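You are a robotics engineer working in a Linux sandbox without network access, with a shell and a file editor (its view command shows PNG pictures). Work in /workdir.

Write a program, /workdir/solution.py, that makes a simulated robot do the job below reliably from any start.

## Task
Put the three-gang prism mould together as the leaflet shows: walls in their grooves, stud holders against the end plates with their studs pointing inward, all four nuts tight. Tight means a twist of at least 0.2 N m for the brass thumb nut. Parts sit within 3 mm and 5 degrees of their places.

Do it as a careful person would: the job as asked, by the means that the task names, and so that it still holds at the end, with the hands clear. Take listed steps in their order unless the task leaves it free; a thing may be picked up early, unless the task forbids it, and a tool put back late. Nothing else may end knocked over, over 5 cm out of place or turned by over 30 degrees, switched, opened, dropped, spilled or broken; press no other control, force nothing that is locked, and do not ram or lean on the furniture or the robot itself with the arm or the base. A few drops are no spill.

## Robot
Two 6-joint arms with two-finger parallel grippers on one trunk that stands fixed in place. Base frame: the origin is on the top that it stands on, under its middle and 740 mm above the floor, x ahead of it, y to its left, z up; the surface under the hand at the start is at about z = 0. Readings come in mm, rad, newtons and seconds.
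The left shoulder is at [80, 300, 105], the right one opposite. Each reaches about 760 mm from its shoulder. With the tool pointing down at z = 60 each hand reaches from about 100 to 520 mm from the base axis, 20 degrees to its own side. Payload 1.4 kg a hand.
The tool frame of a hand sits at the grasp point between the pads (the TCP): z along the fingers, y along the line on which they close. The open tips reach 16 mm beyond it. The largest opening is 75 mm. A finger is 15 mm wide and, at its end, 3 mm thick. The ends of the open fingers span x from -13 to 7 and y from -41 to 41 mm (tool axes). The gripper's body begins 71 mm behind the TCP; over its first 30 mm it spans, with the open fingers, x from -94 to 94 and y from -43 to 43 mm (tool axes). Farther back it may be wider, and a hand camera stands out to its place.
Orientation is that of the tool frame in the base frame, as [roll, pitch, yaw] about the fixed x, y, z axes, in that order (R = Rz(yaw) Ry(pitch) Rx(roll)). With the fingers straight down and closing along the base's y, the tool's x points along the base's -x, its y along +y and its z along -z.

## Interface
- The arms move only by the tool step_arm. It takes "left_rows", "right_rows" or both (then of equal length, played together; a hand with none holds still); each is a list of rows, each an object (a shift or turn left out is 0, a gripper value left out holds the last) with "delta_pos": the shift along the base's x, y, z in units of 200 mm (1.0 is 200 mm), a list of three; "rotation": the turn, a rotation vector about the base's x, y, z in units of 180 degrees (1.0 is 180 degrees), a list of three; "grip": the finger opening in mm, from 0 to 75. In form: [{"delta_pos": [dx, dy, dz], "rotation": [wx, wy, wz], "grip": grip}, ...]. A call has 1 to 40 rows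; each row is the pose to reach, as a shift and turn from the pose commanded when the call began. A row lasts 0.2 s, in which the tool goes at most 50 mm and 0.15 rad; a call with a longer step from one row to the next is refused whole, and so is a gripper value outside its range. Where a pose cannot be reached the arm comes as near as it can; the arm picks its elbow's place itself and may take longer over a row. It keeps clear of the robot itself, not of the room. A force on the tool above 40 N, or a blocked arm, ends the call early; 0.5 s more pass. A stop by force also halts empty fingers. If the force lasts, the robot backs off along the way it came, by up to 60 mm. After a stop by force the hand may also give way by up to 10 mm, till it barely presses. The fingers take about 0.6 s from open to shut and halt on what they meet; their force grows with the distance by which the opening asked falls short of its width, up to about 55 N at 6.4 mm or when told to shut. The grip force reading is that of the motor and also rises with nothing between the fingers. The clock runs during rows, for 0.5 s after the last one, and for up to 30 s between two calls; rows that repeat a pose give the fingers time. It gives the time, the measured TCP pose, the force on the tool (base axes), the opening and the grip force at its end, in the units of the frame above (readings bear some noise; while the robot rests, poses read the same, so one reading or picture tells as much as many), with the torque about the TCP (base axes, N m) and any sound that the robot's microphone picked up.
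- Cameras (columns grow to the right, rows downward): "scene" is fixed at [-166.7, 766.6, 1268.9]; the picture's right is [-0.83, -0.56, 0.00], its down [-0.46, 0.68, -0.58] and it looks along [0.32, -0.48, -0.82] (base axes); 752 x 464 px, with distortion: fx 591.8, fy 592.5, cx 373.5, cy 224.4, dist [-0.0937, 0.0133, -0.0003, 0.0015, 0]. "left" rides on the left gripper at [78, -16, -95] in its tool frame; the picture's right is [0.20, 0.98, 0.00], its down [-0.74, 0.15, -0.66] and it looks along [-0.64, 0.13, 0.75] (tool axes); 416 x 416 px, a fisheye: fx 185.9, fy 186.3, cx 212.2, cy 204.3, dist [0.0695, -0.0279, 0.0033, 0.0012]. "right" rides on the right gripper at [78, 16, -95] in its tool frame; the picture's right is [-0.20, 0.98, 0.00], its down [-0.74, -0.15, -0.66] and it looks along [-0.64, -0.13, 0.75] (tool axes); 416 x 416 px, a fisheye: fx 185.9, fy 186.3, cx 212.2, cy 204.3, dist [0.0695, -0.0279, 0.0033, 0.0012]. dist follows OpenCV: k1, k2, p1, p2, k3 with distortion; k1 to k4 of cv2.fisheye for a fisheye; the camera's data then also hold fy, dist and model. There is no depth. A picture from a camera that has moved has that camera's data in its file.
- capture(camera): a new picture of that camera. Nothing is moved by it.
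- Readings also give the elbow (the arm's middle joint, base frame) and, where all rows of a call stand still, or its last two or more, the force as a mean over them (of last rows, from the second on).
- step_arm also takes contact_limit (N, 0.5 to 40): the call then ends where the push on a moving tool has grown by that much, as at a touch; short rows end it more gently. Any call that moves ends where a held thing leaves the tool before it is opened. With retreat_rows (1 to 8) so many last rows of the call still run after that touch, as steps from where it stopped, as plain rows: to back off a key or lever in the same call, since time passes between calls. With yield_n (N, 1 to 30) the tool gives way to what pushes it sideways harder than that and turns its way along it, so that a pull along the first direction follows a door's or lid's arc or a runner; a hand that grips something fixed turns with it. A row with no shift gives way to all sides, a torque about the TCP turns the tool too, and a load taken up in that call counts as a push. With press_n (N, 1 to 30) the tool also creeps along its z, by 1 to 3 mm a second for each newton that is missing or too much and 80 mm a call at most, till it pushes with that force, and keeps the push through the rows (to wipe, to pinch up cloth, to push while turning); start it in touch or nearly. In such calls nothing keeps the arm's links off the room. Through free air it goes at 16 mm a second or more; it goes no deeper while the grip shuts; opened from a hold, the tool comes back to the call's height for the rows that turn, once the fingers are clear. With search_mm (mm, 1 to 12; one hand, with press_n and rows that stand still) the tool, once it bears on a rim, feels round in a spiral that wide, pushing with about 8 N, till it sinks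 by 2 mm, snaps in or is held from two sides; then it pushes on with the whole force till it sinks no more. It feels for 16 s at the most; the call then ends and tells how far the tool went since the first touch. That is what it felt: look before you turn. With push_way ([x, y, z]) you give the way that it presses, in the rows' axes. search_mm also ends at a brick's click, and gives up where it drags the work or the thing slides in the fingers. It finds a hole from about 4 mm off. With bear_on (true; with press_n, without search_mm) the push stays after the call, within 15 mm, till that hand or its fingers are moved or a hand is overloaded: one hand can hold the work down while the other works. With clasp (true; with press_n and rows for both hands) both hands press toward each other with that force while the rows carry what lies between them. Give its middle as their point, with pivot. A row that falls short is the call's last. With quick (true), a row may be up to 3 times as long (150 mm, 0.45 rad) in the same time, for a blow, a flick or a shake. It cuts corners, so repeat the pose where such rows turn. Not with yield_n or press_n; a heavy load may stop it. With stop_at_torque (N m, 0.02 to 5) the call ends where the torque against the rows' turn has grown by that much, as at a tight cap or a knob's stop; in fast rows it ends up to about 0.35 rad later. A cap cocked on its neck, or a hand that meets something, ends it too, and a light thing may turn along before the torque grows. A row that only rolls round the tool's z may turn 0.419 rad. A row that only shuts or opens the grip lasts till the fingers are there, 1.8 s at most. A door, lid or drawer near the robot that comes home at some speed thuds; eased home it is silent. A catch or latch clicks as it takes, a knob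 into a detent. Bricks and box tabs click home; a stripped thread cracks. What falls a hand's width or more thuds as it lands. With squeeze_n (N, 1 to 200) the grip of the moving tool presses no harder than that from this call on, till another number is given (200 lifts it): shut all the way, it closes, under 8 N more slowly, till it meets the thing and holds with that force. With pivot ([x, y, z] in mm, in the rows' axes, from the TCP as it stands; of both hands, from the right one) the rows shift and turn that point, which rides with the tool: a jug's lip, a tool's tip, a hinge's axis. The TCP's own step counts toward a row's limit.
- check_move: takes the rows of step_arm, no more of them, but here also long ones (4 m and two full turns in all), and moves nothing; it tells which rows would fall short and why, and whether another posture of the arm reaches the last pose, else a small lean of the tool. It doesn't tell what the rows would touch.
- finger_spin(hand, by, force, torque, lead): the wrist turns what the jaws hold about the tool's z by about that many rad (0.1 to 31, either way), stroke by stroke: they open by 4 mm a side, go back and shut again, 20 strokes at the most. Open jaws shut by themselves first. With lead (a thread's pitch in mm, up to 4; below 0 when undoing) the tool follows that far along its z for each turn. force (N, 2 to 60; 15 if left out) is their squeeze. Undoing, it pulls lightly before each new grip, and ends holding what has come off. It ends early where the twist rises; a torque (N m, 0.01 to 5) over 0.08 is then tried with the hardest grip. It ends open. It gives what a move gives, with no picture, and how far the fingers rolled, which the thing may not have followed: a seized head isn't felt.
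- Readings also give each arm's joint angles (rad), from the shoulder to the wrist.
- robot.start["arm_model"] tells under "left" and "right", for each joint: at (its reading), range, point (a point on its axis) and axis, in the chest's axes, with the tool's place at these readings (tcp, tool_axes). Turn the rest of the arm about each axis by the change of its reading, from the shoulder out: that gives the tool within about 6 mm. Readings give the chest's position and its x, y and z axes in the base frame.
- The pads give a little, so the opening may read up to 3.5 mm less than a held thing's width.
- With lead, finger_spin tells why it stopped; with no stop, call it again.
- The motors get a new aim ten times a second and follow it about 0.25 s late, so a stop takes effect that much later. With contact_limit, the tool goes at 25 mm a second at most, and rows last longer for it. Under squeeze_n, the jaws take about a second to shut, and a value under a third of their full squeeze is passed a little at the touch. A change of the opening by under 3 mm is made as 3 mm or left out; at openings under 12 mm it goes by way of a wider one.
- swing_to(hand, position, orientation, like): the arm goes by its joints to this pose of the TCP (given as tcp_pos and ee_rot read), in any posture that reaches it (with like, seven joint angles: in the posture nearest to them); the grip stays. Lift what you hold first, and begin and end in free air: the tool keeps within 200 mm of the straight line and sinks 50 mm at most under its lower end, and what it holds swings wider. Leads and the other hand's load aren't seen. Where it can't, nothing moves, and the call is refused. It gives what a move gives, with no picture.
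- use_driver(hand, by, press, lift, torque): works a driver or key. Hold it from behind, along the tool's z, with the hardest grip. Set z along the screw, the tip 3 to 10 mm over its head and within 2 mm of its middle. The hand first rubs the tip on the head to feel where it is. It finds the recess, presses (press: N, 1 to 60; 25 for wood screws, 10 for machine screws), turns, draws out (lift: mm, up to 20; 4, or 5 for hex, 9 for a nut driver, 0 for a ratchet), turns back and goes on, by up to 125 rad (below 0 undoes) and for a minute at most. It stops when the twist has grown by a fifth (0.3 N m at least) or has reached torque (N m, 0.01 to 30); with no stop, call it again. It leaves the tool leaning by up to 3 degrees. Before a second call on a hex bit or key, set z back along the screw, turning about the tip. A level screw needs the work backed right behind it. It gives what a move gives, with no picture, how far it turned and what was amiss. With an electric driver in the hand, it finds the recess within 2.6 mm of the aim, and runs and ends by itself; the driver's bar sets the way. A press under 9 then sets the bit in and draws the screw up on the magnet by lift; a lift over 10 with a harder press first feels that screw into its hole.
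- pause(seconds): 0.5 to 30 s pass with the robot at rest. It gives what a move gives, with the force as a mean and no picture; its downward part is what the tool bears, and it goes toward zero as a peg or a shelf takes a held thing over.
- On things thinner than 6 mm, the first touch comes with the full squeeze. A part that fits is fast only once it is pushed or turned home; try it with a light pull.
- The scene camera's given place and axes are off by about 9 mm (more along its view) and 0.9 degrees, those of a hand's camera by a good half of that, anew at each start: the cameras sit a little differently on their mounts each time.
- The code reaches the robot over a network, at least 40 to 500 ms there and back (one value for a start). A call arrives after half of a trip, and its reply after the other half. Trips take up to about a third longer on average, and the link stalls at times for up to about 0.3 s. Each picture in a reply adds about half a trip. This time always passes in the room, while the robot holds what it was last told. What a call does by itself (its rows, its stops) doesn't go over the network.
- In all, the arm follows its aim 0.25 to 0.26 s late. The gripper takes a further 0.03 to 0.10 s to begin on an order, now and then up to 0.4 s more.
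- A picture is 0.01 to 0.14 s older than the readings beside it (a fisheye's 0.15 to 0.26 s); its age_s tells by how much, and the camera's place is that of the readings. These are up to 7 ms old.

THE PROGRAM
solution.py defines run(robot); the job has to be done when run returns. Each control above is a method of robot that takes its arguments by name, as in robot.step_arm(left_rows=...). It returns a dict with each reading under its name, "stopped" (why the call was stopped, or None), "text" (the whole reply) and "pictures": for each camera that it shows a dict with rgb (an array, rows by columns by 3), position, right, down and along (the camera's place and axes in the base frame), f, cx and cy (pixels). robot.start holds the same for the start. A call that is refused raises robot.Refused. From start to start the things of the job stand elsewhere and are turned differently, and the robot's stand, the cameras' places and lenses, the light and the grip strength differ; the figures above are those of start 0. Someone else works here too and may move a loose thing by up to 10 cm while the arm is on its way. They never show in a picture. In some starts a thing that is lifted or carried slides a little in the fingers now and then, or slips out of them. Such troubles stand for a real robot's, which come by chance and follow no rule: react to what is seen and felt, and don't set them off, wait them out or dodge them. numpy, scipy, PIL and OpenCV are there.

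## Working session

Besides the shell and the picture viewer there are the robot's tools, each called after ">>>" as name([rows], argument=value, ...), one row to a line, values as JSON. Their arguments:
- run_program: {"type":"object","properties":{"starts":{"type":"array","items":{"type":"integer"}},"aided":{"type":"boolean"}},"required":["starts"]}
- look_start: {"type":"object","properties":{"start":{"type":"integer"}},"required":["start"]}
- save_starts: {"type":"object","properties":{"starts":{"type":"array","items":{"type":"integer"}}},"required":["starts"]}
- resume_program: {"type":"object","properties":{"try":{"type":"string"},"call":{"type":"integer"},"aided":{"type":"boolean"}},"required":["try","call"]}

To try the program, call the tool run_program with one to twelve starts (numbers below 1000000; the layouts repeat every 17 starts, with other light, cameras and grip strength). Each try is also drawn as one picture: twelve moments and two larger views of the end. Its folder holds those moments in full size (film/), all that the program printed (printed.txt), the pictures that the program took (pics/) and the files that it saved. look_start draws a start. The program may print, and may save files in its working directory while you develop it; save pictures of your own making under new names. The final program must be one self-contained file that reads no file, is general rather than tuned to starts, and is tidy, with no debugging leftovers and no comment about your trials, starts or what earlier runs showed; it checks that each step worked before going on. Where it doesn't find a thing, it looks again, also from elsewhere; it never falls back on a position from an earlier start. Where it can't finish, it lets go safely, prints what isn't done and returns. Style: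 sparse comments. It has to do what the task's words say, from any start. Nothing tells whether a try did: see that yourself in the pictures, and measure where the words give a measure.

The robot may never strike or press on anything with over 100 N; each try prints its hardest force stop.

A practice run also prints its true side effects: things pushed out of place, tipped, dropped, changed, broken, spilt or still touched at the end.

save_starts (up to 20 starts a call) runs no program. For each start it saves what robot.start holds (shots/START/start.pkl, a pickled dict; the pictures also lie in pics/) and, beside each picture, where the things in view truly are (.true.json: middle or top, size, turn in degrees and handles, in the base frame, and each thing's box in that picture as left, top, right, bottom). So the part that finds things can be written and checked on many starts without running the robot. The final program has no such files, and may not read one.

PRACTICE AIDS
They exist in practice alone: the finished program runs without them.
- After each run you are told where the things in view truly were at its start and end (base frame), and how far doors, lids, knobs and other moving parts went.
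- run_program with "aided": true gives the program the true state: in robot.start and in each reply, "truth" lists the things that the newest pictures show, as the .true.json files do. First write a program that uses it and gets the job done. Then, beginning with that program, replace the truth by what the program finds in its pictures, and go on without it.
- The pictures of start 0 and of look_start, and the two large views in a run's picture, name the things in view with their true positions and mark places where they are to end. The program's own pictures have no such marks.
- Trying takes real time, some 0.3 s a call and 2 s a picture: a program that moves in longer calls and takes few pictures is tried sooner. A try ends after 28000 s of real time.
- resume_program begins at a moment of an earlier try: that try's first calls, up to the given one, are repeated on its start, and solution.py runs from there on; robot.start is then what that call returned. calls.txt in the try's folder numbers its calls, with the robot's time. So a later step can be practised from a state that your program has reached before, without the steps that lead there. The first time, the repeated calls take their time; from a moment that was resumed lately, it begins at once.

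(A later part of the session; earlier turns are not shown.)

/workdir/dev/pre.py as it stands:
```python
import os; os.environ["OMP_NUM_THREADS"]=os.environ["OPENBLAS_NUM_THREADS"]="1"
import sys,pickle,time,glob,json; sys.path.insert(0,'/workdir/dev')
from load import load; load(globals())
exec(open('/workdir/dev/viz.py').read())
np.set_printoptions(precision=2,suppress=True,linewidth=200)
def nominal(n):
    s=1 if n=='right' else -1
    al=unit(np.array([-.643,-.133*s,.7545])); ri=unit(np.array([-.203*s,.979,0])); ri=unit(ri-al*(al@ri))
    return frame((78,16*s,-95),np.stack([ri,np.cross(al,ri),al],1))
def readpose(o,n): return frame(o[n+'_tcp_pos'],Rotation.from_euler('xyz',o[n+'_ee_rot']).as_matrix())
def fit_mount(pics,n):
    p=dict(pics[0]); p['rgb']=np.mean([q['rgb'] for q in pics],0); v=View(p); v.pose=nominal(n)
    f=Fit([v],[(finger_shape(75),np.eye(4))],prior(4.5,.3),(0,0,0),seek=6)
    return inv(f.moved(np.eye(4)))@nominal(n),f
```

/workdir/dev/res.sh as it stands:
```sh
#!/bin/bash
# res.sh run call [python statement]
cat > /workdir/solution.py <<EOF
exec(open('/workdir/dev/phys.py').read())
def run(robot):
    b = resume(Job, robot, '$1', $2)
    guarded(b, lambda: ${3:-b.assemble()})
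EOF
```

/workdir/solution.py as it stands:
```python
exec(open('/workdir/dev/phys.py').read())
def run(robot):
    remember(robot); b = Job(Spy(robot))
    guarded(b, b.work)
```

```bash
cd /workdir; cat src/e_plan.py src/f_bench.py
```

```text
# ---------------------------------------------------------------- room to move, grasps

def hand_balls(name, opening):
    """Centres and radii of balls that cover the hand, in the tool's frame."""
    levels = [(16.5, -5, 2.3), (11, -10, 3.3), (5, -16, 4.4), (-3, -23, 5.8), (-11, -30, 7.3), (-20, -38, 11), (-30, -46, 15),
              (-40, -55, 19), (-50, -64, 23)]
    finger = [(x, t, z) for z, far, thick in levels for x in np.linspace(far, 6.4, int((6.4 - far) / 7) + 2) for t in (0, thick)]
    balls = [np.c_[finger_points(finger, side, opening), np.zeros(len(finger))] for side in (-1, 1)]
    y = camera_mount(name)[1, 3]
    body = [(x, y, z, 10) for x, z in ((-56, -53), (-68, -53.5), (-82, -58)) for y in range(-30, 31, 12)]
    body += [(x, y, -74, 18) for x in (-82, -60, -38, -14) for y in (-33, -11, 11, 33)]
    body += [(80, y, -100, 28), (50, 0.7 * y, -115, 18), (20, 0.4 * y, -125, 18), (-44, 0, -110, 42), (-44, 0, -155, 42), (-44, 0, -205, 62)]
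    return np.vstack(balls + [body])


def part_balls(kind, radius):
    """Balls of this radius over a part's boxes."""
    grids = [np.stack(np.meshgrid(*[np.linspace(a, b, int((b - a) / 13) + 2) for a, b in box.T]), -1).reshape(-1, 3)
             for box in SHAPES[kind].boxes]
    points = np.vstack(grids)
    return np.c_[points, np.full(len(points), radius)]


def clearance(centres, radii, obstacles, floor=True):
    """For each set of balls in a batch, the least distance (up to 30 mm) to the table and the obstacles."""
    least = np.minimum((centres[..., 2] - radii).min(-1), 30) if floor else np.full(centres.shape[:-2], 30.0)
    flat, radii = centres.reshape(-1, 3), np.broadcast_to(radii, centres.shape[:-1]).ravel()
    owner = np.repeat(np.arange(least.size), centres.shape[-2])
    least = np.array(least).ravel()
    low, high = flat.min(0) - 95, flat.max(0) + 95
    for boxes, T in obstacles:
        corners = apply(T, boxes.mean((0, 1))) + np.outer((-1, 1), np.abs(T[:3, :3]) @ np.ptp(boxes, axis=(0, 1)))
        if (corners[0] > high).any() or (corners[1] < low).any():
            continue
        local = apply(inv(T), flat)
        outside = np.maximum(boxes[:, 0].min(0) - local, local - boxes[:, 1].max(0)).max(1)
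        near = np.flatnonzero(outside - radii < least[owner])
        d = np.maximum(boxes[:, 0] - local[near, None], local[near, None] - boxes[:, 1])
        distance = np.linalg.norm(np.maximum(d, 0), axis=-1) + np.minimum(d.max(-1), 0)
        np.minimum.at(least, owner[near], distance.min(1) - radii[near])
    return least.reshape(centres.shape[:-2])


def room_for(balls, poses, obstacles, floor=True):
    return clearance(apply(poses, balls[:, :3]), balls[:, 3], obstacles, floor)


def grasps(eye, tips, tilts, shifts=(0,), yaws=(0,)):
    """Tool poses that close along an upright part's y, with the fingertips at these heights and the camera above eye, and their costs."""
    corners = finger_points(FINGER_OUTLINE[1:4] + [(6.4, 0, 16.4)], 1, 0)
    poses, costs = [], []
    for tip, yaw, tilt, shift in product(tips, yaws, tilts, shifts):
        R = rot(Y * tilt * DEG) @ DOWN
        pad = R @ (0, 0, 6 if tip < 15 else 11)
        poses.append(frame(turn=Z * yaw * DEG) @ frame((shift - pad[0], 0, tip - (corners @ R.T)[:, 2].min()), R))
        costs.append((tilt / 20) ** 2 + abs(shift) / 8 + (tip - tips[0]) / 6)
    sighted = apply(np.array(poses), camera_mount("left")[:3, 3])[:, 2] > eye
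    return np.array(poses)[sighted], np.array(costs)[sighted]


def laid(kind, turn):
    """A part's pose when it is turned by so many degrees from upright and rests with its middle over the origin."""
    R = rot(turn * DEG)
    return frame(-Z * ((corners_of(kind) - middle_of(kind)) @ R[2]).min(), R) @ frame(-middle_of(kind))


ON_BACK = laid("holder", 90 * X)
ON_STUD = frame((0, 4, 0), -48 * DEG * X) @ frame((0, -4, 0))
# The ways in which a part that has fallen over is put down on its way back to upright.
LYING = dict({kind: [laid(kind, 90 * Y)] for kind in ("end", "wall", "bar")}, holder=[ON_BACK, ON_STUD])


def long_grasps(kind, rolls, gap, *layout):
    """Grasps of a long part that lies rolled by these angles, which leave at least this gap between it and the hand's body."""
    poses, costs = grasps(*layout)
    poses, costs = np.concatenate([inv(laid(kind, roll * X)) @ poses for roll in rolls]), np.tile(costs, len(rolls))
    body = hand_balls("left", 0)
    clear = room_for(body[body[:, 3] > 0], poses, [(SHAPES[kind].boxes, np.eye(4))], False) > gap
    return poses[clear], costs[clear]


def bay_grasps(tip):
    """Grasps of a holder by its faces, with the fingers midway between the walls of a bay."""
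    poses, costs = grasps(75, (tip,), TILTS, yaws=(0, 180))
    corners = finger_points(FINGER_OUTLINE, 1, 0)
    outline = apply(poses, np.linspace(corners[:-1], corners[1:], 30).reshape(-1, 3))
    across = np.ma.masked_where(outline[..., 2] > HEIGHT + 2.5, outline[..., 0])
    poses[:, 0, 3] -= (across.min(1) + across.max(1)) / 2
    narrow = np.array(across.max(1) - across.min(1) < 31 + (29 - tip) / 4)
    return poses[narrow], costs[narrow]


def stud_grasps():
    """Grasps of a holder that lies on its back."""
    poses, costs = grasps(0, (10.5, 16), (-48, -26, -20, 0, 20, 26, 44), yaws=(90, 270))
    poses = inv(ON_BACK) @ poses
    return poses[poses[:, 2, 2] < 0.01], costs[poses[:, 2, 2] < 0.01]


class Kind:
    """How a kind of part is handled: its name, its mass (kg), how deep it goes into its seat, the turns (degrees) that leave it
    looking the same, and sets of grasps with their widths: first those that seat it, then those that only fetch it."""

    def __init__(self, name, mass, depth, turns, *holds):
        self.name, self.mass, self.depth = name, mass, depth
        self.turns = np.array([np.eye(3)] + [rot(v * DEG) for v in turns])
        columns = [(poses, costs, np.full(len(costs), width), np.full(len(costs), i == 0)) for i, (width, poses, costs) in enumerate(holds)]
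        self.grasps, self.costs, self.widths, self.seating = map(np.concatenate, zip(*columns))
        self.costs = np.where(self.seating, self.costs, 6 + self.costs / 2)


TILTS = range(-42, 43, 6)
FLIPS = (180 * X, 180 * Y, 180 * Z)
STANDING = (76, (12, 21), TILTS, (0, -9, 9, -18, 18))
FALLEN = (46, (2.5,), range(-24, 25, 6), (0, -8, 8), (0, 180))
KINDS = dict(end=Kind("end plate", 0.70, 58, [180 * Y], (14, *long_grasps("end", [0], 1.5, *STANDING, (0, 180))),
                      (40, *long_grasps("end", (90, -90), 10, *FALLEN))),
             wall=Kind("wall", 0.57, 40, FLIPS, (10, *long_grasps("wall", [0], 1.5, *STANDING)), (40, *long_grasps("wall", [90], 10, *FALLEN))),
             holder=Kind("stud holder", 0.11, 40, (90 * Y, 180 * Y, 270 * Y), (8, *bay_grasps(29)), (6, *stud_grasps()),
                         (8, *grasps(0, (27,), (-48, 18, 24, 30, 36, 42), (0, -6, 6), (0, 180))),
                         (39, *grasps(0, (20, 26), range(-36, 49, 12), (0, 4), (90, 270))), (39, *grasps(0, (20, 26), (-54, -66, -78), (-8,), (90, 270)))),
             bar=Kind("clamp bar", 0.40, 18, FLIPS, (30, *grasps(*FALLEN[:4])), (10, *long_grasps("bar", [90], 10, 46, (8,), *FALLEN[2:]))),
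             nut=Kind("thumb nut", 0.07, 8, [a * Z for a in range(10, 360, 10)], (26, *grasps(30, (4,), range(-48, 49, 6))),
                      (26, *grasps(30, (10.5,), range(-36, -5, 6), (0, 3, 6)))))
# Grasps anywhere along a long part, which do for dragging it.
TOWS = {kind: long_grasps(kind, [0], 1.5, 30, tips, range(-60, 61, 6), (0, -40, 40, -60, 60, -76, 76), (0, 180))
        for kind, tips in dict(end=(14, 24), wall=(14, 24), bar=(2.5,)).items()}


def twins(kind, pose):
    """The poses that look the same as this one and stand as nearly upright as any of them."""
    poses = np.array([pose @ frame(middle_of(kind), R) @ frame(-middle_of(kind)) for R in KINDS[kind].turns])
    return poses[poses[:, 2, 2] > poses[:, 2, 2].max() - 0.1]


def off_table(kind, rest):
    """Which grasps keep the hand off the table while the part lies in this way."""
    return room_for(hand_balls("left", 30), rest @ KINDS[kind].grasps, []) > 1.2


def seats(kind):
    """The places of a kind of part, in the base plate's frame."""
    if kind == "end":
        return [flat_pose(s * STUD_X, 0, PLATE, s * np.pi / 2) for s in (1, -1)]
    if kind == "wall":
        return [flat_pose(0, y, PLATE, 0) for y in GROOVES]
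    if kind == "holder":
        return [flat_pose(s * (STUD_X - 11), y, PLATE, s * np.pi / 2) for s in (1, -1) for y in BAYS]
    if kind == "bar":
        return [flat_pose(s * STUD_X, 0, PLATE + HEIGHT, np.pi / 2) for s in (1, -1)]
    return [flat_pose(x, y, PLATE + HEIGHT + BAR, 0) for x in (STUD_X, -STUD_X) for y in (STUD_Y, -STUD_Y)]


def hold_costs(arm, tools, obstacles, lift, opening, strain=5):
    """How awkward each of these tool poses is, also when lifted; infinite where it cannot be taken."""
    stack = np.stack([tools, shifted(tools, Z * lift)])
    q, room = arm.solve(stack)
    costs = np.where(room.min(0) > 0.05, 0.1 / np.maximum(room.min(0), 0.05), np.inf) + 4 * ramp(-arm.side * q[0, ..., 0], 1.1, 1.45)
    costs += strain * arm.stretched(q).max(0)
    opening = np.broadcast_to(opening, costs.shape)
    for width in np.unique(opening) if obstacles is not None else ():
        good = np.isfinite(costs) & (opening == width)
        if good.any():
            clear = room_for(hand_balls(arm.name, width), stack[:, good], obstacles + arm.keep_out).min(0)
            clear = np.minimum(clear, arm.elbow_room(q[0, good]) + 6)
            costs[good] += np.where(clear > 1.2, 3 / np.maximum(clear, 1.2), np.inf)
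    return costs


# ---------------------------------------------------------------- the bench: what stands where, and how to get about

class Part:
    def __init__(self, kind, pose):
        self.kind, self.pose, self.shape = kind, pose, SHAPES[kind]
        self.seat, self.handled, self.fast = None, False, False


POSTS = np.array([*MAST] + [box for y in (-300, 300) for box in (
    [(20, y - 45, 0), (110, y + 45, 150)], [(22, y - 102, 0), (98, y + 102, 20)])], float)
PARTITION = np.array([[(-900, 85, 0), (900, 300, 900)]], float)
ARM_SLACK = prior((2, 2, 1.5), 0.6)


def slab(height):
    return np.array([[(-200, -900, 0), (1000, 900, height)]], float), np.eye(4)


class Bench:
    def __init__(self, robot):
        self.robot = robot
        self.arms = [Arm(robot, "left"), Arm(robot, "right")]
        self.parts = []
        self.base = self.leaflet = self.top = None
        self.sightings, self.views = [], []
        self.fixtures = [(POSTS, np.eye(4))]
        self.unseen = [slab(50)]
        self.hints, self.ghosts = [], []
        self.upset, self.setbacks = False, 0
        self.rng = np.random.default_rng(0)

    def obstacles(self, *skip):
        return self.fixtures + self.unseen + [(p.shape.boxes, p.pose) for p in self.parts if p not in skip]

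    def scenery(self, *skip):
        return [(p.shape, p.pose) for p in self.parts if p not in skip]

    def mould(self):
        return [self.base] + [p for p in self.parts if p.seat is not None]

    def look(self, arm=None):
        """A picture from a hand's camera or the scene's, with a mask of what the robot leaves open."""
        view = arm.look() if arm else View(self.robot.capture(camera="scene")["pictures"]["scene"])
        view.open = view.clear.copy()
        for other in self.arms:
            if other.part:
                other.part.pose = other.pose() @ other.held
            centres, radii = other.body()
            count = 16 if other is arm else None
            blot(view, view.open, centres[:count], radii[:count])
        return view

    def balls(self, arm):
        balls = hand_balls(arm.name, arm.opening)
        if arm.part:
            held = part_balls(arm.part.kind, 0)
            balls = np.vstack([balls, np.c_[apply(arm.held, held[:, :3]), held[:, 3]]])
        return balls

    def raised(self, arm, q, height):
        """A posture with the tool straight above where it is, or else with the arm lifted from the shoulder."""
        T = arm.pose(q)
        rise = max(0.0, height - T[2, 3])
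        up, room = arm.solve(shifted(T, Z * rise))
        return up if room > 0.05 else q + np.eye(6)[1] * rise / arm.chain.jacobian(q)[2, 1]

    def travel(self, arm, goal, speed=200.0):
        """Takes the hand to these joint readings on a way that keeps clear of everything."""
        for other in self.arms:
            if other is not arm and not other.parked:
                self.park(other)
        self.route(arm, goal, speed)

    def ways(self, arm, start, goal):
        """Lists of postures that lead to the goal: the plainest first, and then random detours."""
        yield [start, goal]
        for pull, height in ((0, 100), (0, 130), (0, 170), (0.5, 130), (1, 130)):
            ups = [self.raised(arm, q, height) for q in (start, goal)]
            pulled = [q + pull * (arm.home - q) * (0, 1, 1, 1, 0, 0) for q in ups]
            yield [start, ups[0]] + (pulled if pull else []) + [ups[1], goal]
        ups = np.array([self.raised(arm, q, 100) for q in (start, goal)])
        vias = ups + self.rng.random((400, 2, 1)) * (ups[::-1] - ups) / 2 + self.rng.normal(0, 0.25, (400, 2, 6))
        vias = vias[((arm.solve(arm.pose(vias))[1] > 0.1) & (arm.pose(vias)[..., 2, 3] > 110)).all(1)]
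        for first, second in vias[:40]:
            yield [start, ups[0], first, second, ups[1], goal]

    def route(self, arm, goal, speed=200.0):
        start, balls, obstacles = arm.q, self.balls(arm), self.obstacles(arm.part) + arm.keep_out
        room = lambda q: np.minimum(room_for(balls, arm.pose(q), obstacles), arm.elbow_room(q) + 18)
        ends = room(np.array([start, goal]))
        best = (-np.inf, None)
        for number, way in enumerate(self.ways(arm, start, goal)):
            path = np.vstack([np.linspace(a, b, 2 + int(np.abs(b - a).max() / 0.04)) for a, b in zip(way, way[1:])])
            poses = arm.pose(path)
            away = [np.linalg.norm(apply(poses, balls[::9, :3]) - apply(poses[i], balls[::9, :3]), axis=-1).max(-1) for i in (0, -1)]
            need = np.minimum(18, np.minimum(*[end - 1.5 + 0.15 * d for end, d in zip(ends, away)]))
            best = max(best, ((room(path) - need).min(), way), key=lambda entry: entry[0])
            if best[0] > (0 if number < 5 else -4):
                break
        log("route", arm.name, len(best[1]), best[0], number)  # dbg
        if best[0] < -8:
            raise Blocked("there is no free way for the %s hand" % arm.name)
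        arm.parked = False
        way = [q for q, before in zip(best[1][1:], best[1]) if np.abs(q - before).max() > 1e-3]
        for q in way:
            lead = arm.drag(q) * np.sign(q - arm.q) * (np.abs(q - arm.q) > 0.002)
            arm.glide(arm.aim_for(q) + lead, speed, rest=int(q is way[-1]))

    def park(self, arm):
        self.route(arm, arm.home)
        arm.parked = True

    def viewpoints(self, arm, target, distances, count, margin=29):
        """Random postures, clear of everything, in which the hand's camera has the target well in view."""
        rng, foot = self.rng, arm.chain.point[0]
        heading = np.arctan2(*(target - foot)[1::-1])
        R = (axis_turns(Z, heading) @ axis_turns(Y, rng.uniform(-0.75, 0.2, count)) @ axis_turns(X, rng.normal(0, 0.2, count))
             @ axis_turns(Z, rng.uniform(-1.8, 1.8, count)) @ DOWN)
        ray = unit(np.c_[rng.normal(0, 0.15, count), rng.uniform(-0.75, -0.2, count), np.ones(count)])
        sight = apply(arm.mount, ray * rng.uniform(*distances, (count, 1)))
        tools = np.tile(np.eye(4), (count, 1, 1))
        tools[:, :3, :3], tools[:, :3, 3] = R, target - (R @ sight[..., None])[..., 0]
        q, room = arm.solve(tools)
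        good = np.flatnonzero(room > 0.12)
        if len(good):
            room = room_for(self.balls(arm), tools[good], self.obstacles(arm.part) + arm.keep_out)
            good = good[(room >= margin) & (arm.elbow_room(q[good]) > 15)]
        return q[good], tools[good]

    def in_view(self, arm, tools, points):
        """Which points the hand's camera would show from each of these poses of the tool."""
        eyes = tools @ arm.mount
        return arm.view.shows(arm.view.project((points - eyes[:, None, :3, 3]) @ eyes[:, :3, :3]), arm.view.clear)

    def visit(self, arm, postures):
        """Goes to the first of these postures that has a free way to it, and gives its number."""
        for i, posture in enumerate(postures[:6]):
            try:
                self.travel(arm, posture)
                return i
            except Blocked:
                continue

    def overlook(self, arm, points, distances):
        """A picture from high over the middle of these points that shows them, or None."""
        middle = points.mean(0)
        postures, tools = self.viewpoints(arm, middle, distances, 2500)
        aside = np.linalg.norm(((tools @ arm.mount)[:, :3, 3] - middle)[:, :2], axis=1)
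        if self.visit(arm, postures[np.argsort(aside / 500 - self.in_view(arm, tools, points).mean(1))]) is not None:
            return self.look(arm)

    # ------------------------------------------------------------ calibration

    def find_mount(self, arm):
        """Where the camera sits on the hand, from the outline of the open fingers."""
        nominal = camera_mount(arm.name)
        view = View(self.robot.capture(camera=arm.name)["pictures"][arm.name])
        view.pose = nominal
        spread = joined(prior(3.5, 0.3), np.r_[6 * nominal[:3, 2], 0, 0, 0][:, None])
        for widen in (1, 2):
            fit = Fit([view], [(finger_shape(arm.width), np.eye(4))], spread * np.repeat((widen, 1), 3)[:, None], (0, 0, 0), seek=8)
            log("mount", arm.name, fit.nudge[:3], fit.support)  # dbg
            if fit.support > 0.85:
                arm.mount, arm.view = inv(fit.moved(np.eye(4))) @ nominal, view
                mask_hand(view, arm.mount, arm.width)
                return True
        return False

    def sight_base(self, arm, spread):
        view, tool = self.look(arm), arm.pose()
        fit = Fit([view], [(self.base.shape, self.base.pose)], spread, tool[:3, 3], self.scenery(self.base), seek=5)
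        show("calib", view, fit)  # dbg
        if fit.support > 0.7 and fit.seen > 50:
            self.note_base(arm, view, fit.moved(self.base.pose), 3 * np.linalg.inv(fit.info + np.linalg.inv(4 * spread @ spread.T)))

    def note_base(self, arm, view, seen, noise):
        slack = arm.chain.jacobian(arm.q) * (0.0015, 0.0015, 0.002, 0.004, 0.004, 0.004)
        noise = noise + slack @ slack.T + prior(0.3, 0.1) ** 2
        self.sightings.append((arm, arm.q, inv(seen) @ arm.pose(), np.linalg.inv(np.linalg.cholesky(noise))))
        self.views.append(view)
        self.adjust()

    def adjust(self):
        """The arms' errors and the base plate's place that best explain all sightings of the plate."""
        spread = np.r_[ERROR_SPREAD, ERROR_SPREAD, 30, 30, 0.1]
        mean = np.r_[ERROR_MEAN, ERROR_MEAN, self.base.pose[:2, 3], yaw_of(self.base.pose)]
        state = np.r_[self.arms[0].error, self.arms[1].error, mean[26:]]
        for _ in range(3):
            rows, misses = [np.diag(1 / spread)], [(mean - state) / spread]
            for arm, q, tool, whiten in self.sightings:
                T = self.base.pose @ tool
                miss = whiten @ gap(arm.pose(q), T)
                slope = np.zeros((6, 29))
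                first = 13 * self.arms.index(arm)
                slope[:, first:first + 13] = arm.error_slope(q)
                slope[:, 26:] = -about(np.eye(6)[:, [0, 1, 5]], self.base.pose[:3, 3], T[:3, 3])
                trust = 1 / np.sqrt(1 + miss @ miss / 30) if len(self.sightings) > 3 else 1
                rows.append(trust * whiten @ slope)
                misses.append(trust * miss)
            state = state + np.linalg.lstsq(np.vstack(rows) * spread, np.concatenate(misses), rcond=None)[0] * spread
            self.arms[0].error, self.arms[1].error = state[:13], state[13:26]
            self.base.pose = flat_pose(state[26], state[27], 0, state[28])
        for view, (arm, _, tool, _) in zip(self.views, self.sightings):
            view.pose = self.base.pose @ tool @ arm.mount
        log("adjust", np.array([np.linalg.norm(m) for m in misses[1:]]).round(1))  # dbg

    def calibrate(self, arm, wanted=8):
        """Looks at the base plate from postures that tell most about the arm's errors."""
        known = np.eye(13)
        for attempt in range(2 * wanted):
            done = sum(s[0] is arm for s in self.sightings)
            if done >= wanted:
                break
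            postures, tools = self.viewpoints(arm, self.base.pose[:3, 3], (190, 300) if done else (260, 340), 600)
            shown = self.in_view(arm, tools, apply(self.base.pose, self.base.shape.samples[::9, 0] * (1.15, 1.15, 1))).mean(1)
            postures = postures[np.argsort(-shown)[:max(3, len(shown) * (done + 1) // (done + 4))]]
            postures = self.rng.permutation(postures)[:60]
            slopes = np.array([np.linalg.solve(prior(1, 0.3), arm.error_slope(q)) * ERROR_SPREAD for q in postures])
            order = np.argsort([0.3 * np.abs(q - arm.q).max() - np.linalg.slogdet(known + s.T @ s)[1] for q, s in zip(postures, slopes)])
            taken = self.visit(arm, postures[order])
            if taken is not None:
                known += slopes[order[taken]].T @ slopes[order[taken]]
                self.sight_base(arm, prior(14, 2.5) if done < 2 else prior(6, 1.8) if done < 4 else prior(3, 1))
        log("error", arm.name, arm.error[:10] * 1000, arm.error[10:], self.base.pose[:2, 3], yaw_of(self.base.pose) / DEG)  # dbg
        if sum(s[0] is arm for s in self.sightings) < wanted / 2:
            raise Trouble("the %s hand's camera does not make out the base plate" % arm.name)
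```

```bash
cd /workdir; cat src/fa_survey.py
```

```text
# ---------------------------------------------------------------- finding the parts

class Survey(Bench):
    def put_leaflet(self, pose):
        """Notes the leaflet, and the partition that stands behind it."""
        self.leaflet = Part("leaflet", pose)
        self.parts = [p for p in self.parts if p.kind != "leaflet"] + [self.leaflet]
        self.fixtures[1:] = [(PARTITION, flat_pose(pose[0, 3], pose[1, 3], 0, yaw_of(pose)))]
        for arm in self.arms:
            arm.fence[2:] = self.fixtures[1:]

    def fold_up(self):
        """Draws both arms in and finds where their cameras sit."""
        for arm in self.arms:
            self.route(arm, np.r_[arm.q[0], arm.home[1:]])
            found = self.find_mount(arm)
            for pan in (0.5, -0.4, 1):
                if not found:
                    self.route(arm, arm.home * (pan, 1, 1, 1, 1, 1))
                    found = self.find_mount(arm)
            self.park(arm)
            if not found:
                raise Trouble("the %s hand's camera does not make out its fingers" % arm.name)

    def overview(self):
        """Notes the leaflet from the scene camera's pictures, and gives the likely poses of the base plate."""
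        found = dict(leaflet=[], base=[])
        for pan in (1, -0.7, 0.2):
            for arm in self.arms:
                self.route(arm, arm.home * (pan, 1, 1, 1, 1, 1))
            view = self.look()
            for kind, entries in found.items():
                for _, T in Hunt(view, kind, lambda _: 0, self.rng).run(view.open, count=5000)[:5]:
                    fit = Fit([view], [(SHAPES[kind], T)], prior((12, 12, 4), (1, 1, 3)), T[:3, 3])
                    entries.append((fit.merit * min(fit.seen / 60, 1), fit.moved(T)))
                entries.sort(key=lambda entry: -entry[0])
                log(kind, [(round(s, 2), *T[:2, 3].round()) for s, T in entries[:4]])  # dbg
            show("first", view, parts=[(SHAPES[k], e[0][1]) for k, e in found.items()])  # dbg
            if all(entries and entries[0][0] > 0.45 for entries in found.values()):
                break
        for arm in self.arms:
            self.park(arm)
        if not found["leaflet"]:
            raise Trouble("the leaflet is not to be seen")
        self.put_leaflet(found["leaflet"][0][1])
        ahead = apply(self.fixtures[1][1], (0, -215, 0))
        return [T for _, T in found["base"] if np.linalg.norm(T[:3, 3] - ahead) < 200][:2]

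    def find_base(self, guesses):
        """Finds the base plate before the leaflet with a hand's camera, while that is not yet calibrated."""
        for attempt in range(6):
            target = guesses[0][:3, 3] if guesses and attempt < 4 else apply(self.fixtures[1][1], (0, -215, 0))
            arm = sorted(self.arms, key=lambda arm: -arm.side * target[1])[attempt % 2]
            view = self.overlook(arm, target + 170 * axis_turns(Z, np.arange(24) * np.pi / 12) @ X, (270, 350))
            tool = arm.pose()[:3, 3]
            if not view:
                continue
            near = view.open - blot(view, view.open.copy(), target[None], 110)
            tries = [(T, prior(10, 2.5)) for _, T in Hunt(view, "base", lambda _: -20, self.rng).run(near, 1, (25, 0.04, 0.04))[:3]]
            tries += [(T, joined(about(prior(8, 2.5), tool, T[:3, 3]), prior((14, 14, 0), (0, 0, 2)))) for T in guesses]
            fits = [(Fit([view], [(SHAPES["base"], T)], spread, T[:3, 3], seek=5), T) for T, spread in tries]
            fit, T = max(fits, key=lambda entry: entry[0].merit * min(entry[0].seen, 100), default=(None, None))
            log("base", [(round(f.support, 2), round(f.seen), *f.moved(T)[:3, 3].round()) for f, T in fits])  # dbg
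            show("first", view, fit)  # dbg
            if fit and fit.support > 0.75 and fit.seen > 60:
                T = fit.moved(T) @ frame(turn=Z * np.pi * (T[1, 0] < 0))
                self.base = Part("base", flat_pose(T[0, 3], T[1, 3], 0, yaw_of(T)))
                self.parts.append(self.base)
                self.note_base(arm, view, T, prior(3, 0.7) ** 2)
                return
        raise Trouble("the base plate is not to be seen")

    def get_bearings(self):
        """Finds the leaflet and the base plate, and calibrates both arms on the plate."""
        self.parts, self.sightings, self.views = [], [], []
        guesses = self.overview()
        self.unseen = [slab(50), (SHAPES["leaflet"].boxes + [[(-25, 0, 0), (25, 25, 25)]], self.leaflet.pose)]
        self.find_base(guesses)
        for arm in sorted(self.arms, key=lambda arm: arm.parked):
            self.calibrate(arm)
        offsets = [(self.base.pose - T)[:3, 3] * (1, 1, 0) for T in guesses if np.linalg.norm((self.base.pose - T)[:2, 3]) < 60]
        T = shifted(self.leaflet.pose, offsets[0] if offsets else 0)
        fit = Fit(self.best_views("leaflet", T, self.views), [(SHAPES["leaflet"], T)], prior((10, 10, 2), (1, 0.5, 2)), T[:3, 3], self.scenery(self.leaflet))
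        log("leaflet", T[:3, 3], fit.nudge, fit.support, fit.seen)  # dbg
        self.put_leaflet(fit.moved(T) if fit.support > 0.5 else T)

    # ------------------------------------------------------------ where to look

    def find_edges(self, views):
        """Notes the bench top's frame and how far it reaches to the sides and the front, from where the views show its colour."""
        grid = np.array([(x, y, 0.0) for x in range(-840, 841, 12) for y in range(-560, 441, 12)])
        middle = self.fixtures[1][1] @ frame((0, -300, 0))
        votes, weights = np.full(len(grid), 0.001), np.full(len(grid), 0.005)
        for view in views:
            P = apply(inv(view.pose) @ middle, grid)
            uv = view.project(P)
            weight = view.shows(uv, view.open) * (P[:, 2] > 0) * (300 / np.linalg.norm(P, axis=1)) ** 4
            votes += weight * (1 - 2 * np.maximum(sample(view.colour("steel"), uv), sample(view.colour("blue"), uv)))
            weights += weight
        options = []
        for yaw in np.arange(-12, 13) * DEG:
            x, y, _ = (grid @ rot(Z * yaw)).T
            sums = [np.bincount((out[band] / 12).astype(int), (votes / weights)[band]).cumsum() for out, band in (
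                (-x, (x < 0) & (abs(y) < 320)), (x, (x > 0) & (abs(y) < 320)), (-y, (y < 0) & (abs(x) < 480)))]
            options.append((sum(s.max() for s in sums), yaw, [12 * s.argmax() + 12 for s in sums]))
        _, yaw, (left, right, front) = max(options)
        self.top = middle @ frame(turn=Z * yaw), np.array([(-max(left, 450), -max(front, 300)), (max(right, 450), 370)])
        log("bench", yaw / DEG, left, right, front)  # dbg

    def on_bench(self, points, margin=0):
        local, (low, high) = apply(inv(self.top[0]), points)[..., :2], self.top[1]
        return ((local > low + margin) & (local < high - margin)).all(-1)

    def table(self):
        """Points over the bench top that nothing fixed covers."""
        points = np.array([(x, y, 20.0) for x in range(-140, 900, 40) for y in range(-760, 761, 40)])
        points = points[self.on_bench(points, 20)]
        return points[clearance(points[:, None], np.zeros(1), self.fixtures + [(self.leaflet.shape.boxes, self.leaflet.pose)], False) > 15]

    def covered(self, view, eyes, points, mask):
        """How well a camera like the view's, at each of these poses, shows each point within a mask."""
        P = (points - eyes[:, None, :3, 3]) @ eyes[:, :3, :3]
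        distance = np.linalg.norm(P, axis=-1)
        steep = (eyes[:, None, 2, 3] - points[:, 2]) / distance
        return (view.shows(view.project(P), mask) * ramp(distance, 520, 340) * ramp(steep, 0.45, 0.7)
                * ramp(P[..., 2] / distance, 0.42, 0.68))

    def shown(self, view, points, *skip):
        return self.covered(view, view.pose[None], points, view.open)[0] * ~hidden(points, view, self.scenery(*skip))

    def best_views(self, kind, T, views, count=3):
        points = apply(T, corners_of(kind))
        worth = [self.shown(v, points, self.leaflet).mean() / np.linalg.norm(v.pose[:3, 3] - T[:3, 3]) for v in views]
        return [views[i] for i in np.argsort(worth)[::-1][:count] if worth[i] >= 0.3 * max(worth)]

    def explore(self, points, views, least):
        """Adds the picture that does most to show each of these points twice with its surroundings, if one is worth taking."""
        inner = lambda mask: cv2.erode(mask, cv2.getStructuringElement(cv2.MORPH_ELLIPSE, (31, 31)))
        shown = [self.covered(view, view.pose[None], points, inner(view.open))[0] for view in views]
        wanted = np.clip(1 - 0.65 * sum(shown, np.zeros(len(points))), 0, 1)
        options = []
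        for arm in [arm for arm in self.arms if arm.part] or self.arms:
            mine = wanted * (np.linalg.norm(points - arm.chain.point[0], axis=1) < 850)
            for target in points[self.rng.choice(len(points), 10, p=mine / mine.sum())] if mine.sum() > 0.1 else []:
                postures, tools = self.viewpoints(arm, target, (230, 430), 80)
                if len(postures):
                    gain = np.minimum(0.65 * self.covered(arm.view, tools @ arm.mount, points, inner(arm.view.clear)), wanted).sum(1)
                    gain *= (0.75 if arm.parked else 1) / (1 + 0.1 * np.abs(postures - arm.q).max(1))
                    options.append((gain.max(), arm, postures[gain.argmax()]))
        for gain, arm, posture in sorted(options, key=lambda entry: -entry[0])[:5]:
            if gain > least and self.visit(arm, [posture]) is not None:
                views.append(self.look(arm))
                log("explore", gain, wanted.sum())  # dbg
                show("survey", views[-1])  # dbg
                return True
        return False

    # ------------------------------------------------------------ what the pictures show

    def floor(self, places):
        """The height of what lies under these places: the table, the rack or the mould."""
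        height = np.zeros(len(places))
        for part in self.mould() + [p for p in self.parts if p.kind == "rack"]:
            size = part.shape.boxes[0, 1]
            inside = (np.abs(apply(inv(part.pose), np.c_[places, height])[:, :2]) < size[:2]).all(1)
            height[inside] = np.maximum(height[inside], part.pose[2, 3] + size[2])
        return height

    def fresh(self, view, kind, loose):
        """The pixels that show the bench, less those that known things of this kind's colour take up."""
        h, w = view.mask.shape
        eye, grid = view.pose[:3, 3], np.stack(np.meshgrid(np.arange(2, w, 4), np.arange(2, h, 4)), -1)
        rays = view.rays(grid.reshape(-1, 2)) @ view.pose[:3, :3].T
        ground = eye + rays * (-eye[2] / np.minimum(rays[:, 2:], -0.01))
        free = self.on_bench(ground, -20) & (rays[:, 2] < -0.3)
        known = [p for p in self.parts if p is self.leaflet or COLOURS[p.kind] == COLOURS[kind] and not (loose and p is self.base)]
        for boxes, T in self.fixtures[:1] + [(p.shape.boxes, p.pose) for p in known]:
            free[free] = ~blocked(apply(inv(T), ground[free]), apply(inv(T), eye), boxes + [[-4] * 3, [4] * 3])
        return view.open * cv2.resize(free.reshape(grid.shape[:2]).astype(np.uint8), (w, h), interpolation=cv2.INTER_NEAREST)

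    def rested(self, kind, T):
        """The pose near this one in which the part rests on what is under it."""
        middle, R = apply(T, middle_of(kind)), T[:3, :3]
        ups = [R @ rot(-X * rest * DEG) @ up for rest in RESTS[kind] for up in (Z, -Z)] + [R @ X, -R @ X]
        up = max(ups, key=lambda up: up[2])
        if up[2] > np.cos(6 * DEG):
            R = rot(unit(np.cross(up, Z)) * np.arccos(min(up[2], 1))) @ R
        points = (part_balls(kind, 0)[:, :3] - middle_of(kind)) @ R.T
        floors = np.zeros(len(points)) if kind == "rack" else self.floor(middle[:2] + points[:, :2])
        heights = np.r_[np.unique(floors) - points[:, 2].min(), (floors - points[:, 2]).max()]
        middle[2] = heights[np.argmin(np.abs(heights - middle[2]))]
        return frame(middle, R) @ frame(-middle_of(kind))

    def weigh(self, kind, T, views, others, lean=1.0):
        """How well the views bear out a part near this pose, how much of it they show, and its pose."""
        shape, centre = SHAPES[kind], apply(T, middle_of(kind))
        spread = prior((5, 5, 3.5), (lean, lean, max(lean, 250 / np.ptp(shape.boxes[..., 0]))))
        rows = []
        for view in views:
            fit = Fit([view], [(shape, T)], spread, centre, others, seek=2)
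            pose = fit.moved(T)
            merit = fit.merit * ramp(share(view, COLOURS[kind], tinted(kind, pose), others), 0.1, 0.6)
            if kind == "holder":
                stud = apply(pose, np.linspace((0, 8, 19.5), (0, 16, 19.5), 6))
                merit *= ramp(share(view, "steel", stud, others + [(BARE_HOLDER, pose)], 0.3), -0.6, 0.4)
            if fit.seen > 10:
                rows.append((merit, fit.seen, fit.nudge))
        if not rows:
            return 0.0, 0.0, T
        merit, seen, nudges = map(np.array, zip(*rows))
        nudge = np.average(nudges, 0, seen * np.maximum(merit, 0.01) ** 3)
        return merit @ seen / seen.sum(), seen.sum(), nudged(frame(centre), nudge) @ frame(-centre) @ T

    def overlaps(self, kind, T):
        things = [(p.shape.boxes, p.pose) for p in self.parts if p.kind not in ("rack", "base") or kind == "rack"]
        core = np.c_[middle_of(kind) + 0.6 * (part_balls(kind, 0)[:, :3] - middle_of(kind)), part_balls(kind, 0)[:, 3]]
        return room_for(core, T[None], things + self.fixtures[:1], False)[0] < -1

    def missing(self, *kinds):
        return sum(COUNTS[kind] - sum(p.kind == kind for p in self.parts) for kind in kinds or KINDS)

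    def candidates(self, views, kinds, loose):
        """Unlike poses, the likeliest first, in which these views may show the missing parts."""
        pool, kept = [], []
        for view, kind in product(views, [kind for kind in kinds if self.missing(kind)]):
            hunt, fresh = Hunt(view, kind, (lambda _: 0) if kind == "rack" else self.floor, self.rng), self.fresh(view, kind, loose)
            found = hunt.run(fresh, 3, (6, 0.1, 0.25), 5000) if loose else hunt.run(fresh)
            pool += [(score, kind, T) for score, T in found if score > 0.35]
        for _, kind, T in sorted(pool, key=lambda entry: -entry[0]):
            marks = np.r_[apply(T, middle_of(kind)), 30 * np.abs(T[:3, :2]).ravel()]
            if not any(k == kind and np.abs(marks - m).max() < 5 for k, m in kept):
                kept.append((kind, marks))
                if self.missing(kind) and not self.overlaps(kind, T):
                    yield kind, T

    def find_rack(self, views):
        results = [self.weigh(kind, T, self.best_views(kind, T, views), self.scenery())
                   for kind, T in islice(self.candidates(views, ["rack"], False), 8)]
        merit, _, T = max(results, key=lambda entry: entry[0], default=(0, 0, None))
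        log("rack", sorted(round(r[0], 2) for r in results))  # dbg
        if merit > 0.3:
            self.parts.append(Part("rack", self.rested("rack", T)))

    def detect(self, views, loose=False, fresh=0):
        """Adds the missing parts that these views, or the last so many, show, the plainest first; loose ones may lie in any way."""
        doubtful = []
        for kind, T in islice(self.candidates(views[-fresh:], KINDS, loose), 20 if fresh else 80):
            shown, lean = self.best_views(kind, T, views), 4.0 if loose or kind == "holder" else 1.0
            results = [self.weigh(k, pose, shown, self.scenery(), lean) + (k,) for k, pose in rivals(kind, T)]
            merit, seen, T, kind = max(results, key=lambda entry: entry[0])
            merit = merit * ramp(seen, 15, 25 if kind in ("nut", "holder") else 70) - 0.2 * (apply(T, middle_of(kind))[2] > PLATE + HEIGHT)
            if merit > 0.7:
                self.admit(kind, T)
            elif merit > 0.55 and all(np.linalg.norm(T[:3, 3] - place) > 30 for place in self.ghosts):
                doubtful.append((min(merit, self.weigh(kind, self.rested(kind, T), shown, self.scenery(), lean)[0]), kind, T))
            log("weighed", kind, [round(r[0], 2) for r in results], seen, T[:3, 3].round(), round(yaw_of(T) / DEG), T[2, :3]) if merit > 0.55 else 0  # dbg
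        for merit, kind, T in sorted(doubtful, key=lambda entry: -entry[0]):
            if merit > 0.55:
                self.admit(kind, T)

    def admit(self, kind, T):
        """Adds a part at the resting pose near this one, if it can be there."""
        pose = self.rested(kind, T)
        middle = apply(pose, middle_of(kind))
        beside = room_for(part_balls(kind, 0), pose[None], [(self.leaflet.shape.boxes, self.leaflet.pose)], False)[0]
        on_plate = (np.abs(apply(inv(self.base.pose), middle)[:2]) < (145, 120)).all()
        expected = COLOURS[kind] != "steel" or not on_plate or any(np.linalg.norm(hint - middle) < 150 for hint in self.hints)
        if expected and self.missing(kind) and not self.overlaps(kind, pose) and self.on_bench(middle, 12) and beside > 3 and abs(pose[2, 3] - T[2, 3]) < 12:
            self.parts.append(Part(kind, pose))
            log("found", kind, pose[:3, 3].round())  # dbg

    def survey(self, views):
        """Looks all over the bench for the rack and the parts."""
        self.unseen = [slab(50)]
        for _ in range(20):
            self.find_edges(self.views + views)
            if not self.explore(self.table(), views, 3.5):
                break
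        if self.missing("rack"):
            self.find_rack(views)
        self.detect(views)
        self.detect(views, True)
        self.search()

    def search(self):
        """Looks for missing parts, first where they were last known to be."""
        table = self.table()
        areas = [table[np.linalg.norm((table - hint)[:, :2], axis=1) < radius] for radius in (90, 180) for hint in self.hints]
        self.unseen, taken = [slab(80)], []
        for points in areas + [table]:
            views = []
            while self.missing() and len(points) and len(views) < 20 and self.explore(points, views, 0.006 * len(points) + 0.7):
                taken.append(views[-1])
                if self.missing("rack") and self.missing("holder"):
                    self.find_rack(taken)
                self.detect(taken, fresh=1)
                self.detect(taken, True, fresh=1)
        self.unseen, self.hints = [], []

    def lose(self, part):
        log("LOST", part.kind, part.pose[:3, 3])  # dbg
        self.parts.remove(part)
        self.hints.append(part.pose[:3, 3])
        if not part.handled:
            self.ghosts.append(part.pose[:3, 3])

    def review(self, view, place, target=None):
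        """Brings the loose things round a place up to date from a view; False if one is gone or is not as it was taken to be."""
        same = True
        loose = [p for p in self.parts if p.kind in COUNTS and p.seat is None and all(p is not arm.part for arm in self.arms)]
        for part in sorted(loose, key=lambda p: (p is target, p.kind != "rack")):
            away = clearance(place[None, None], np.zeros(1) + 150, [(part.shape.boxes, part.pose)], False)[0] + 150
            shown = self.shown(view, apply(part.pose, corners_of(part.kind) * (0.9, 0.9, 1)), part).mean()
            if part is not target and (away > 160 or shown < 0.35):
                continue
            lean = 4.0 if part.kind == "holder" else 1.0 if abs(part.pose[2, 2]) > 0.999 else 3.0
            looks = [(k, T) for k, T in rivals(part.kind, part.pose) if k == part.kind][:2 if part is target else 1]
            results = [self.weigh(k, T, [view], self.scenery(part), lean) for k, T in looks]
            flipped = len(results) > 1 and results[1][0] > results[0][0] + 0.06
            merit, seen, T = results[int(flipped)]
            show("review " + part.kind, view, parts=[(part.shape, T)]) if part is target and merit < 0.6 else 0  # dbg
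            log("review", part.kind, part is target, shown, [round(r[0], 2) for r in results], seen, gap(part.pose, T)[:3])  # dbg
            if merit > (0.35 if part.kind == "rack" else 0.45) and (away < 100 or part is target):
                part.pose, same = self.rested(part.kind, T), same and not flipped
            elif part is target or merit < 0.15 and shown > 0.6 and part.kind != "rack":
                self.lose(part)
                same = False
        return same
```

```bash
cd /workdir; bash dev/res.sh 043_start74 356 "b.fill('wall')"; cat solution.py; cat dev/phys.py; tail -30 runs/043_start74/log.txt
```

```text
exec(open('/workdir/dev/phys.py').read())
def run(robot):
    b = resume(Job, robot, '043_start74', 356)
    guarded(b, lambda: b.fill('wall'))
exec(open('/workdir/dev/pre.py').read())
exec(open('/workdir/dev/hooks.py').read())
import traceback
def guarded(b, f):
    try: f()
    except Exception:
        log('CRASH', traceback.format_exc()); print(traceback.format_exc()[-400:]); checkpoint(b, True)
    log('END cpu', time.process_time(), 'real', time.time() - DEV['t0'])
[450 1084s] found nut [ 171. -145.    0.]
[450 1084s] weighed nut [0.88] 108.51 [ 171. -145.   -3.] -90 [0. 0. 1.]
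[450 1084s] found nut [ 200. -273.    0.]
[450 1084s] weighed nut [0.86] 103.96 [ 200. -273.   -3.] 128 [0. 0. 1.]
[450 1084s] found bar [ 326. -645.    0.]
[450 1084s] weighed bar [0.91] 215.41 [ 326. -645.    3.] 4 [-0.   -0.01  1.  ]
[450 1084s] found holder [ 286. -432.    8.]
[450 1084s] weighed holder [0.85, 0.49] 127.81 [ 285. -432.    7.] 166 [ 0.02 -0.    1.  ]
[450 1084s] found holder [ 390. -332.    8.]
[450 1084s] weighed holder [0.77, 0.44] 194.98 [ 390. -332.    7.] -14 [ 0.01 -0.01  1.  ]
[450 1084s] found bar [ 309. -558.    0.]
[450 1084s] weighed bar [0.91] 202.46 [ 309. -558.    2.] 16 [-0.01 -0.01  1.  ]
[450 1084s] found holder [ 374. -390.    8.]
[450 1084s] weighed holder [0.78, 0.56] 127.56 [ 374. -391.    8.] -14 [-0.02 -0.02  1.  ]
[450 1084s] weighed wall [0.65, 0.37, 0.5] 108.05 [ 37. 482.   9.] 179 [-0.  0.  1.]
[450 1084s] found nut [193. -61.   0.]
[450 1084s] weighed nut [0.89] 114.66 [193. -61.  -3.] 161 [-0.  0.  1.]
[450 1084s] weighed wall [0.6, 0.43, 0.35] 113.93 [ 64. 483.   7.] -1 [ 0. -0.  1.]
[450 1084s] found holder [ 361. -448.    8.]
[450 1084s] weighed holder [0.61, 0.83] 105.12 [ 362. -448.    7.] -14 [ 0.02 -0.01  1.  ]
[450 1084s] weighed wall [0.58, 0.31, 0.35] 94.91 [ 96. 484.   5.] 179 [-0.    0.01  1.  ]
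[450 1084s] found holder [ 321. -315.    8.]
[450 1084s] weighed holder [0.46, 0.81] 161.76 [ 321. -316.    6.] 166 [-0.02  0.03  1.  ]
[450 1084s] weighed end [0.64, 0.37, 0.77] 227.55 [ 376. -196.   10.] -3 [-0.   -0.01  1.  ]
[450 1084s] found wall [174. 108.   5.]
[450 1084s] weighed wall [0.94, 0.42, 0.81] 182.04 [175. 108.   9.] 110 [ 0.01  1.   -0.07]
[451 1116s]   reach [ 1.18  0.72  2.49 -0.55  0.52  0.26]
[451 1116s] route right 2 12.00 0
[452 1120s] route left 2 7.84 0
[453 1122s] END cpu 211.28 real 1436.94
```

>>> resume_program(try="043_start74", call=356)

```text
start 74: the program ran to its end; ended at 1562 s after 269 calls; force stops 1, the hardest at 40 N; side effects: none; picture: runs/044_start74/film.png
truly, at the start (base frame, mm): studded base plate middle [386.0, -104.0, 34.0], turned -93.0 degrees; grooved end plate middle [445.0, 369.0, 20.0], turned -120.0 degrees; grooved end plate middle [240.0, 296.0, 20.0], turned 73.0 degrees; mould wall middle [224.0, 118.0, 20.0], turned 107.0 degrees; mould wall middle [314.0, 138.0, 20.0], turned -85.0 degrees; mould wall middle [354.0, 158.0, 20.0], turned -94.0 degrees; mould wall middle [527.0, 148.0, 20.0], turned 29.0 degrees; brass stud holder middle [325.0, -323.0, 28.0], turned -104.0 degrees; brass stud holder middle [310.0, -382.0, 28.0], turned -104.0 degrees; brass stud holder middle [295.0, -440.0, 28.0], turned -104.0 degrees; brass stud holder middle [398.0, -327.0, 28.0], turned 76.0 degrees; brass stud holder middle [383.0, -385.0, 28.0], turned 76.0 degrees; brass stud holder middle [368.0, -443.0, 28.0], turned 76.0 degrees; blue clamp bar middle [320.0, -557.0, 5.0], turned 105.0 degrees; blue clamp bar middle [337.0, -644.0, 5.0], turned 93.0 degrees; brass thumb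 nut middle [198.0, 0.0, 8.0], turned 5.0 degrees
truly, at the end (base frame, mm): studded base plate middle [386.0, -104.0, 34.0], turned -93.0 degrees; grooved end plate middle [391.0, -8.0, 30.0], turned 87.0 degrees; grooved end plate middle [382.0, -199.0, 30.0], turned -93.0 degrees; mould wall middle [461.0, -109.0, 30.0], turned -93.0 degrees; mould wall middle [411.0, -106.0, 30.0], turned 87.0 degrees; mould wall middle [361.0, -103.0, 30.0], turned -93.0 degrees; brass stud holder middle [325.0, -323.0, 28.0], turned -104.0 degrees; brass stud holder middle [310.0, -382.0, 28.0], turned -104.0 degrees; brass stud holder middle [295.0, -440.0, 28.0], turned -104.0 degrees; brass stud holder middle [398.0, -327.0, 28.0], turned 76.0 degrees; brass stud holder middle [383.0, -385.0, 28.0], turned 76.0 degrees; brass stud holder middle [368.0, -443.0, 28.0], turned 76.0 degrees; blue clamp bar middle [320.0, -557.0, 5.0], turned 105.0 degrees; blue clamp bar middle [337.0, -644.0, 5.0], turned 93.0 degrees; brass thumb nut middle [175.0, -147.0, 8.0], turned -3.0 degrees; brass thumb nut middle [207.0, -273.0, 8.0], turned -74.0 degrees
src/h_job.py", line 355, in <lambda>
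    self.persist(lambda: self.advance(kind, seat), lambda: self.filled(kind, seat), 12)
                         ~~~~~~~~~~~~^^^^^^^^^^^^
  File "/workdir/src/h_job.py", line 276, in advance
    raise Stuck("there is no %s in sight that can be brought to its place" % KINDS[kind].name)
<run_path>.Stuck: there is no wall in sight that can be brought to its place
```

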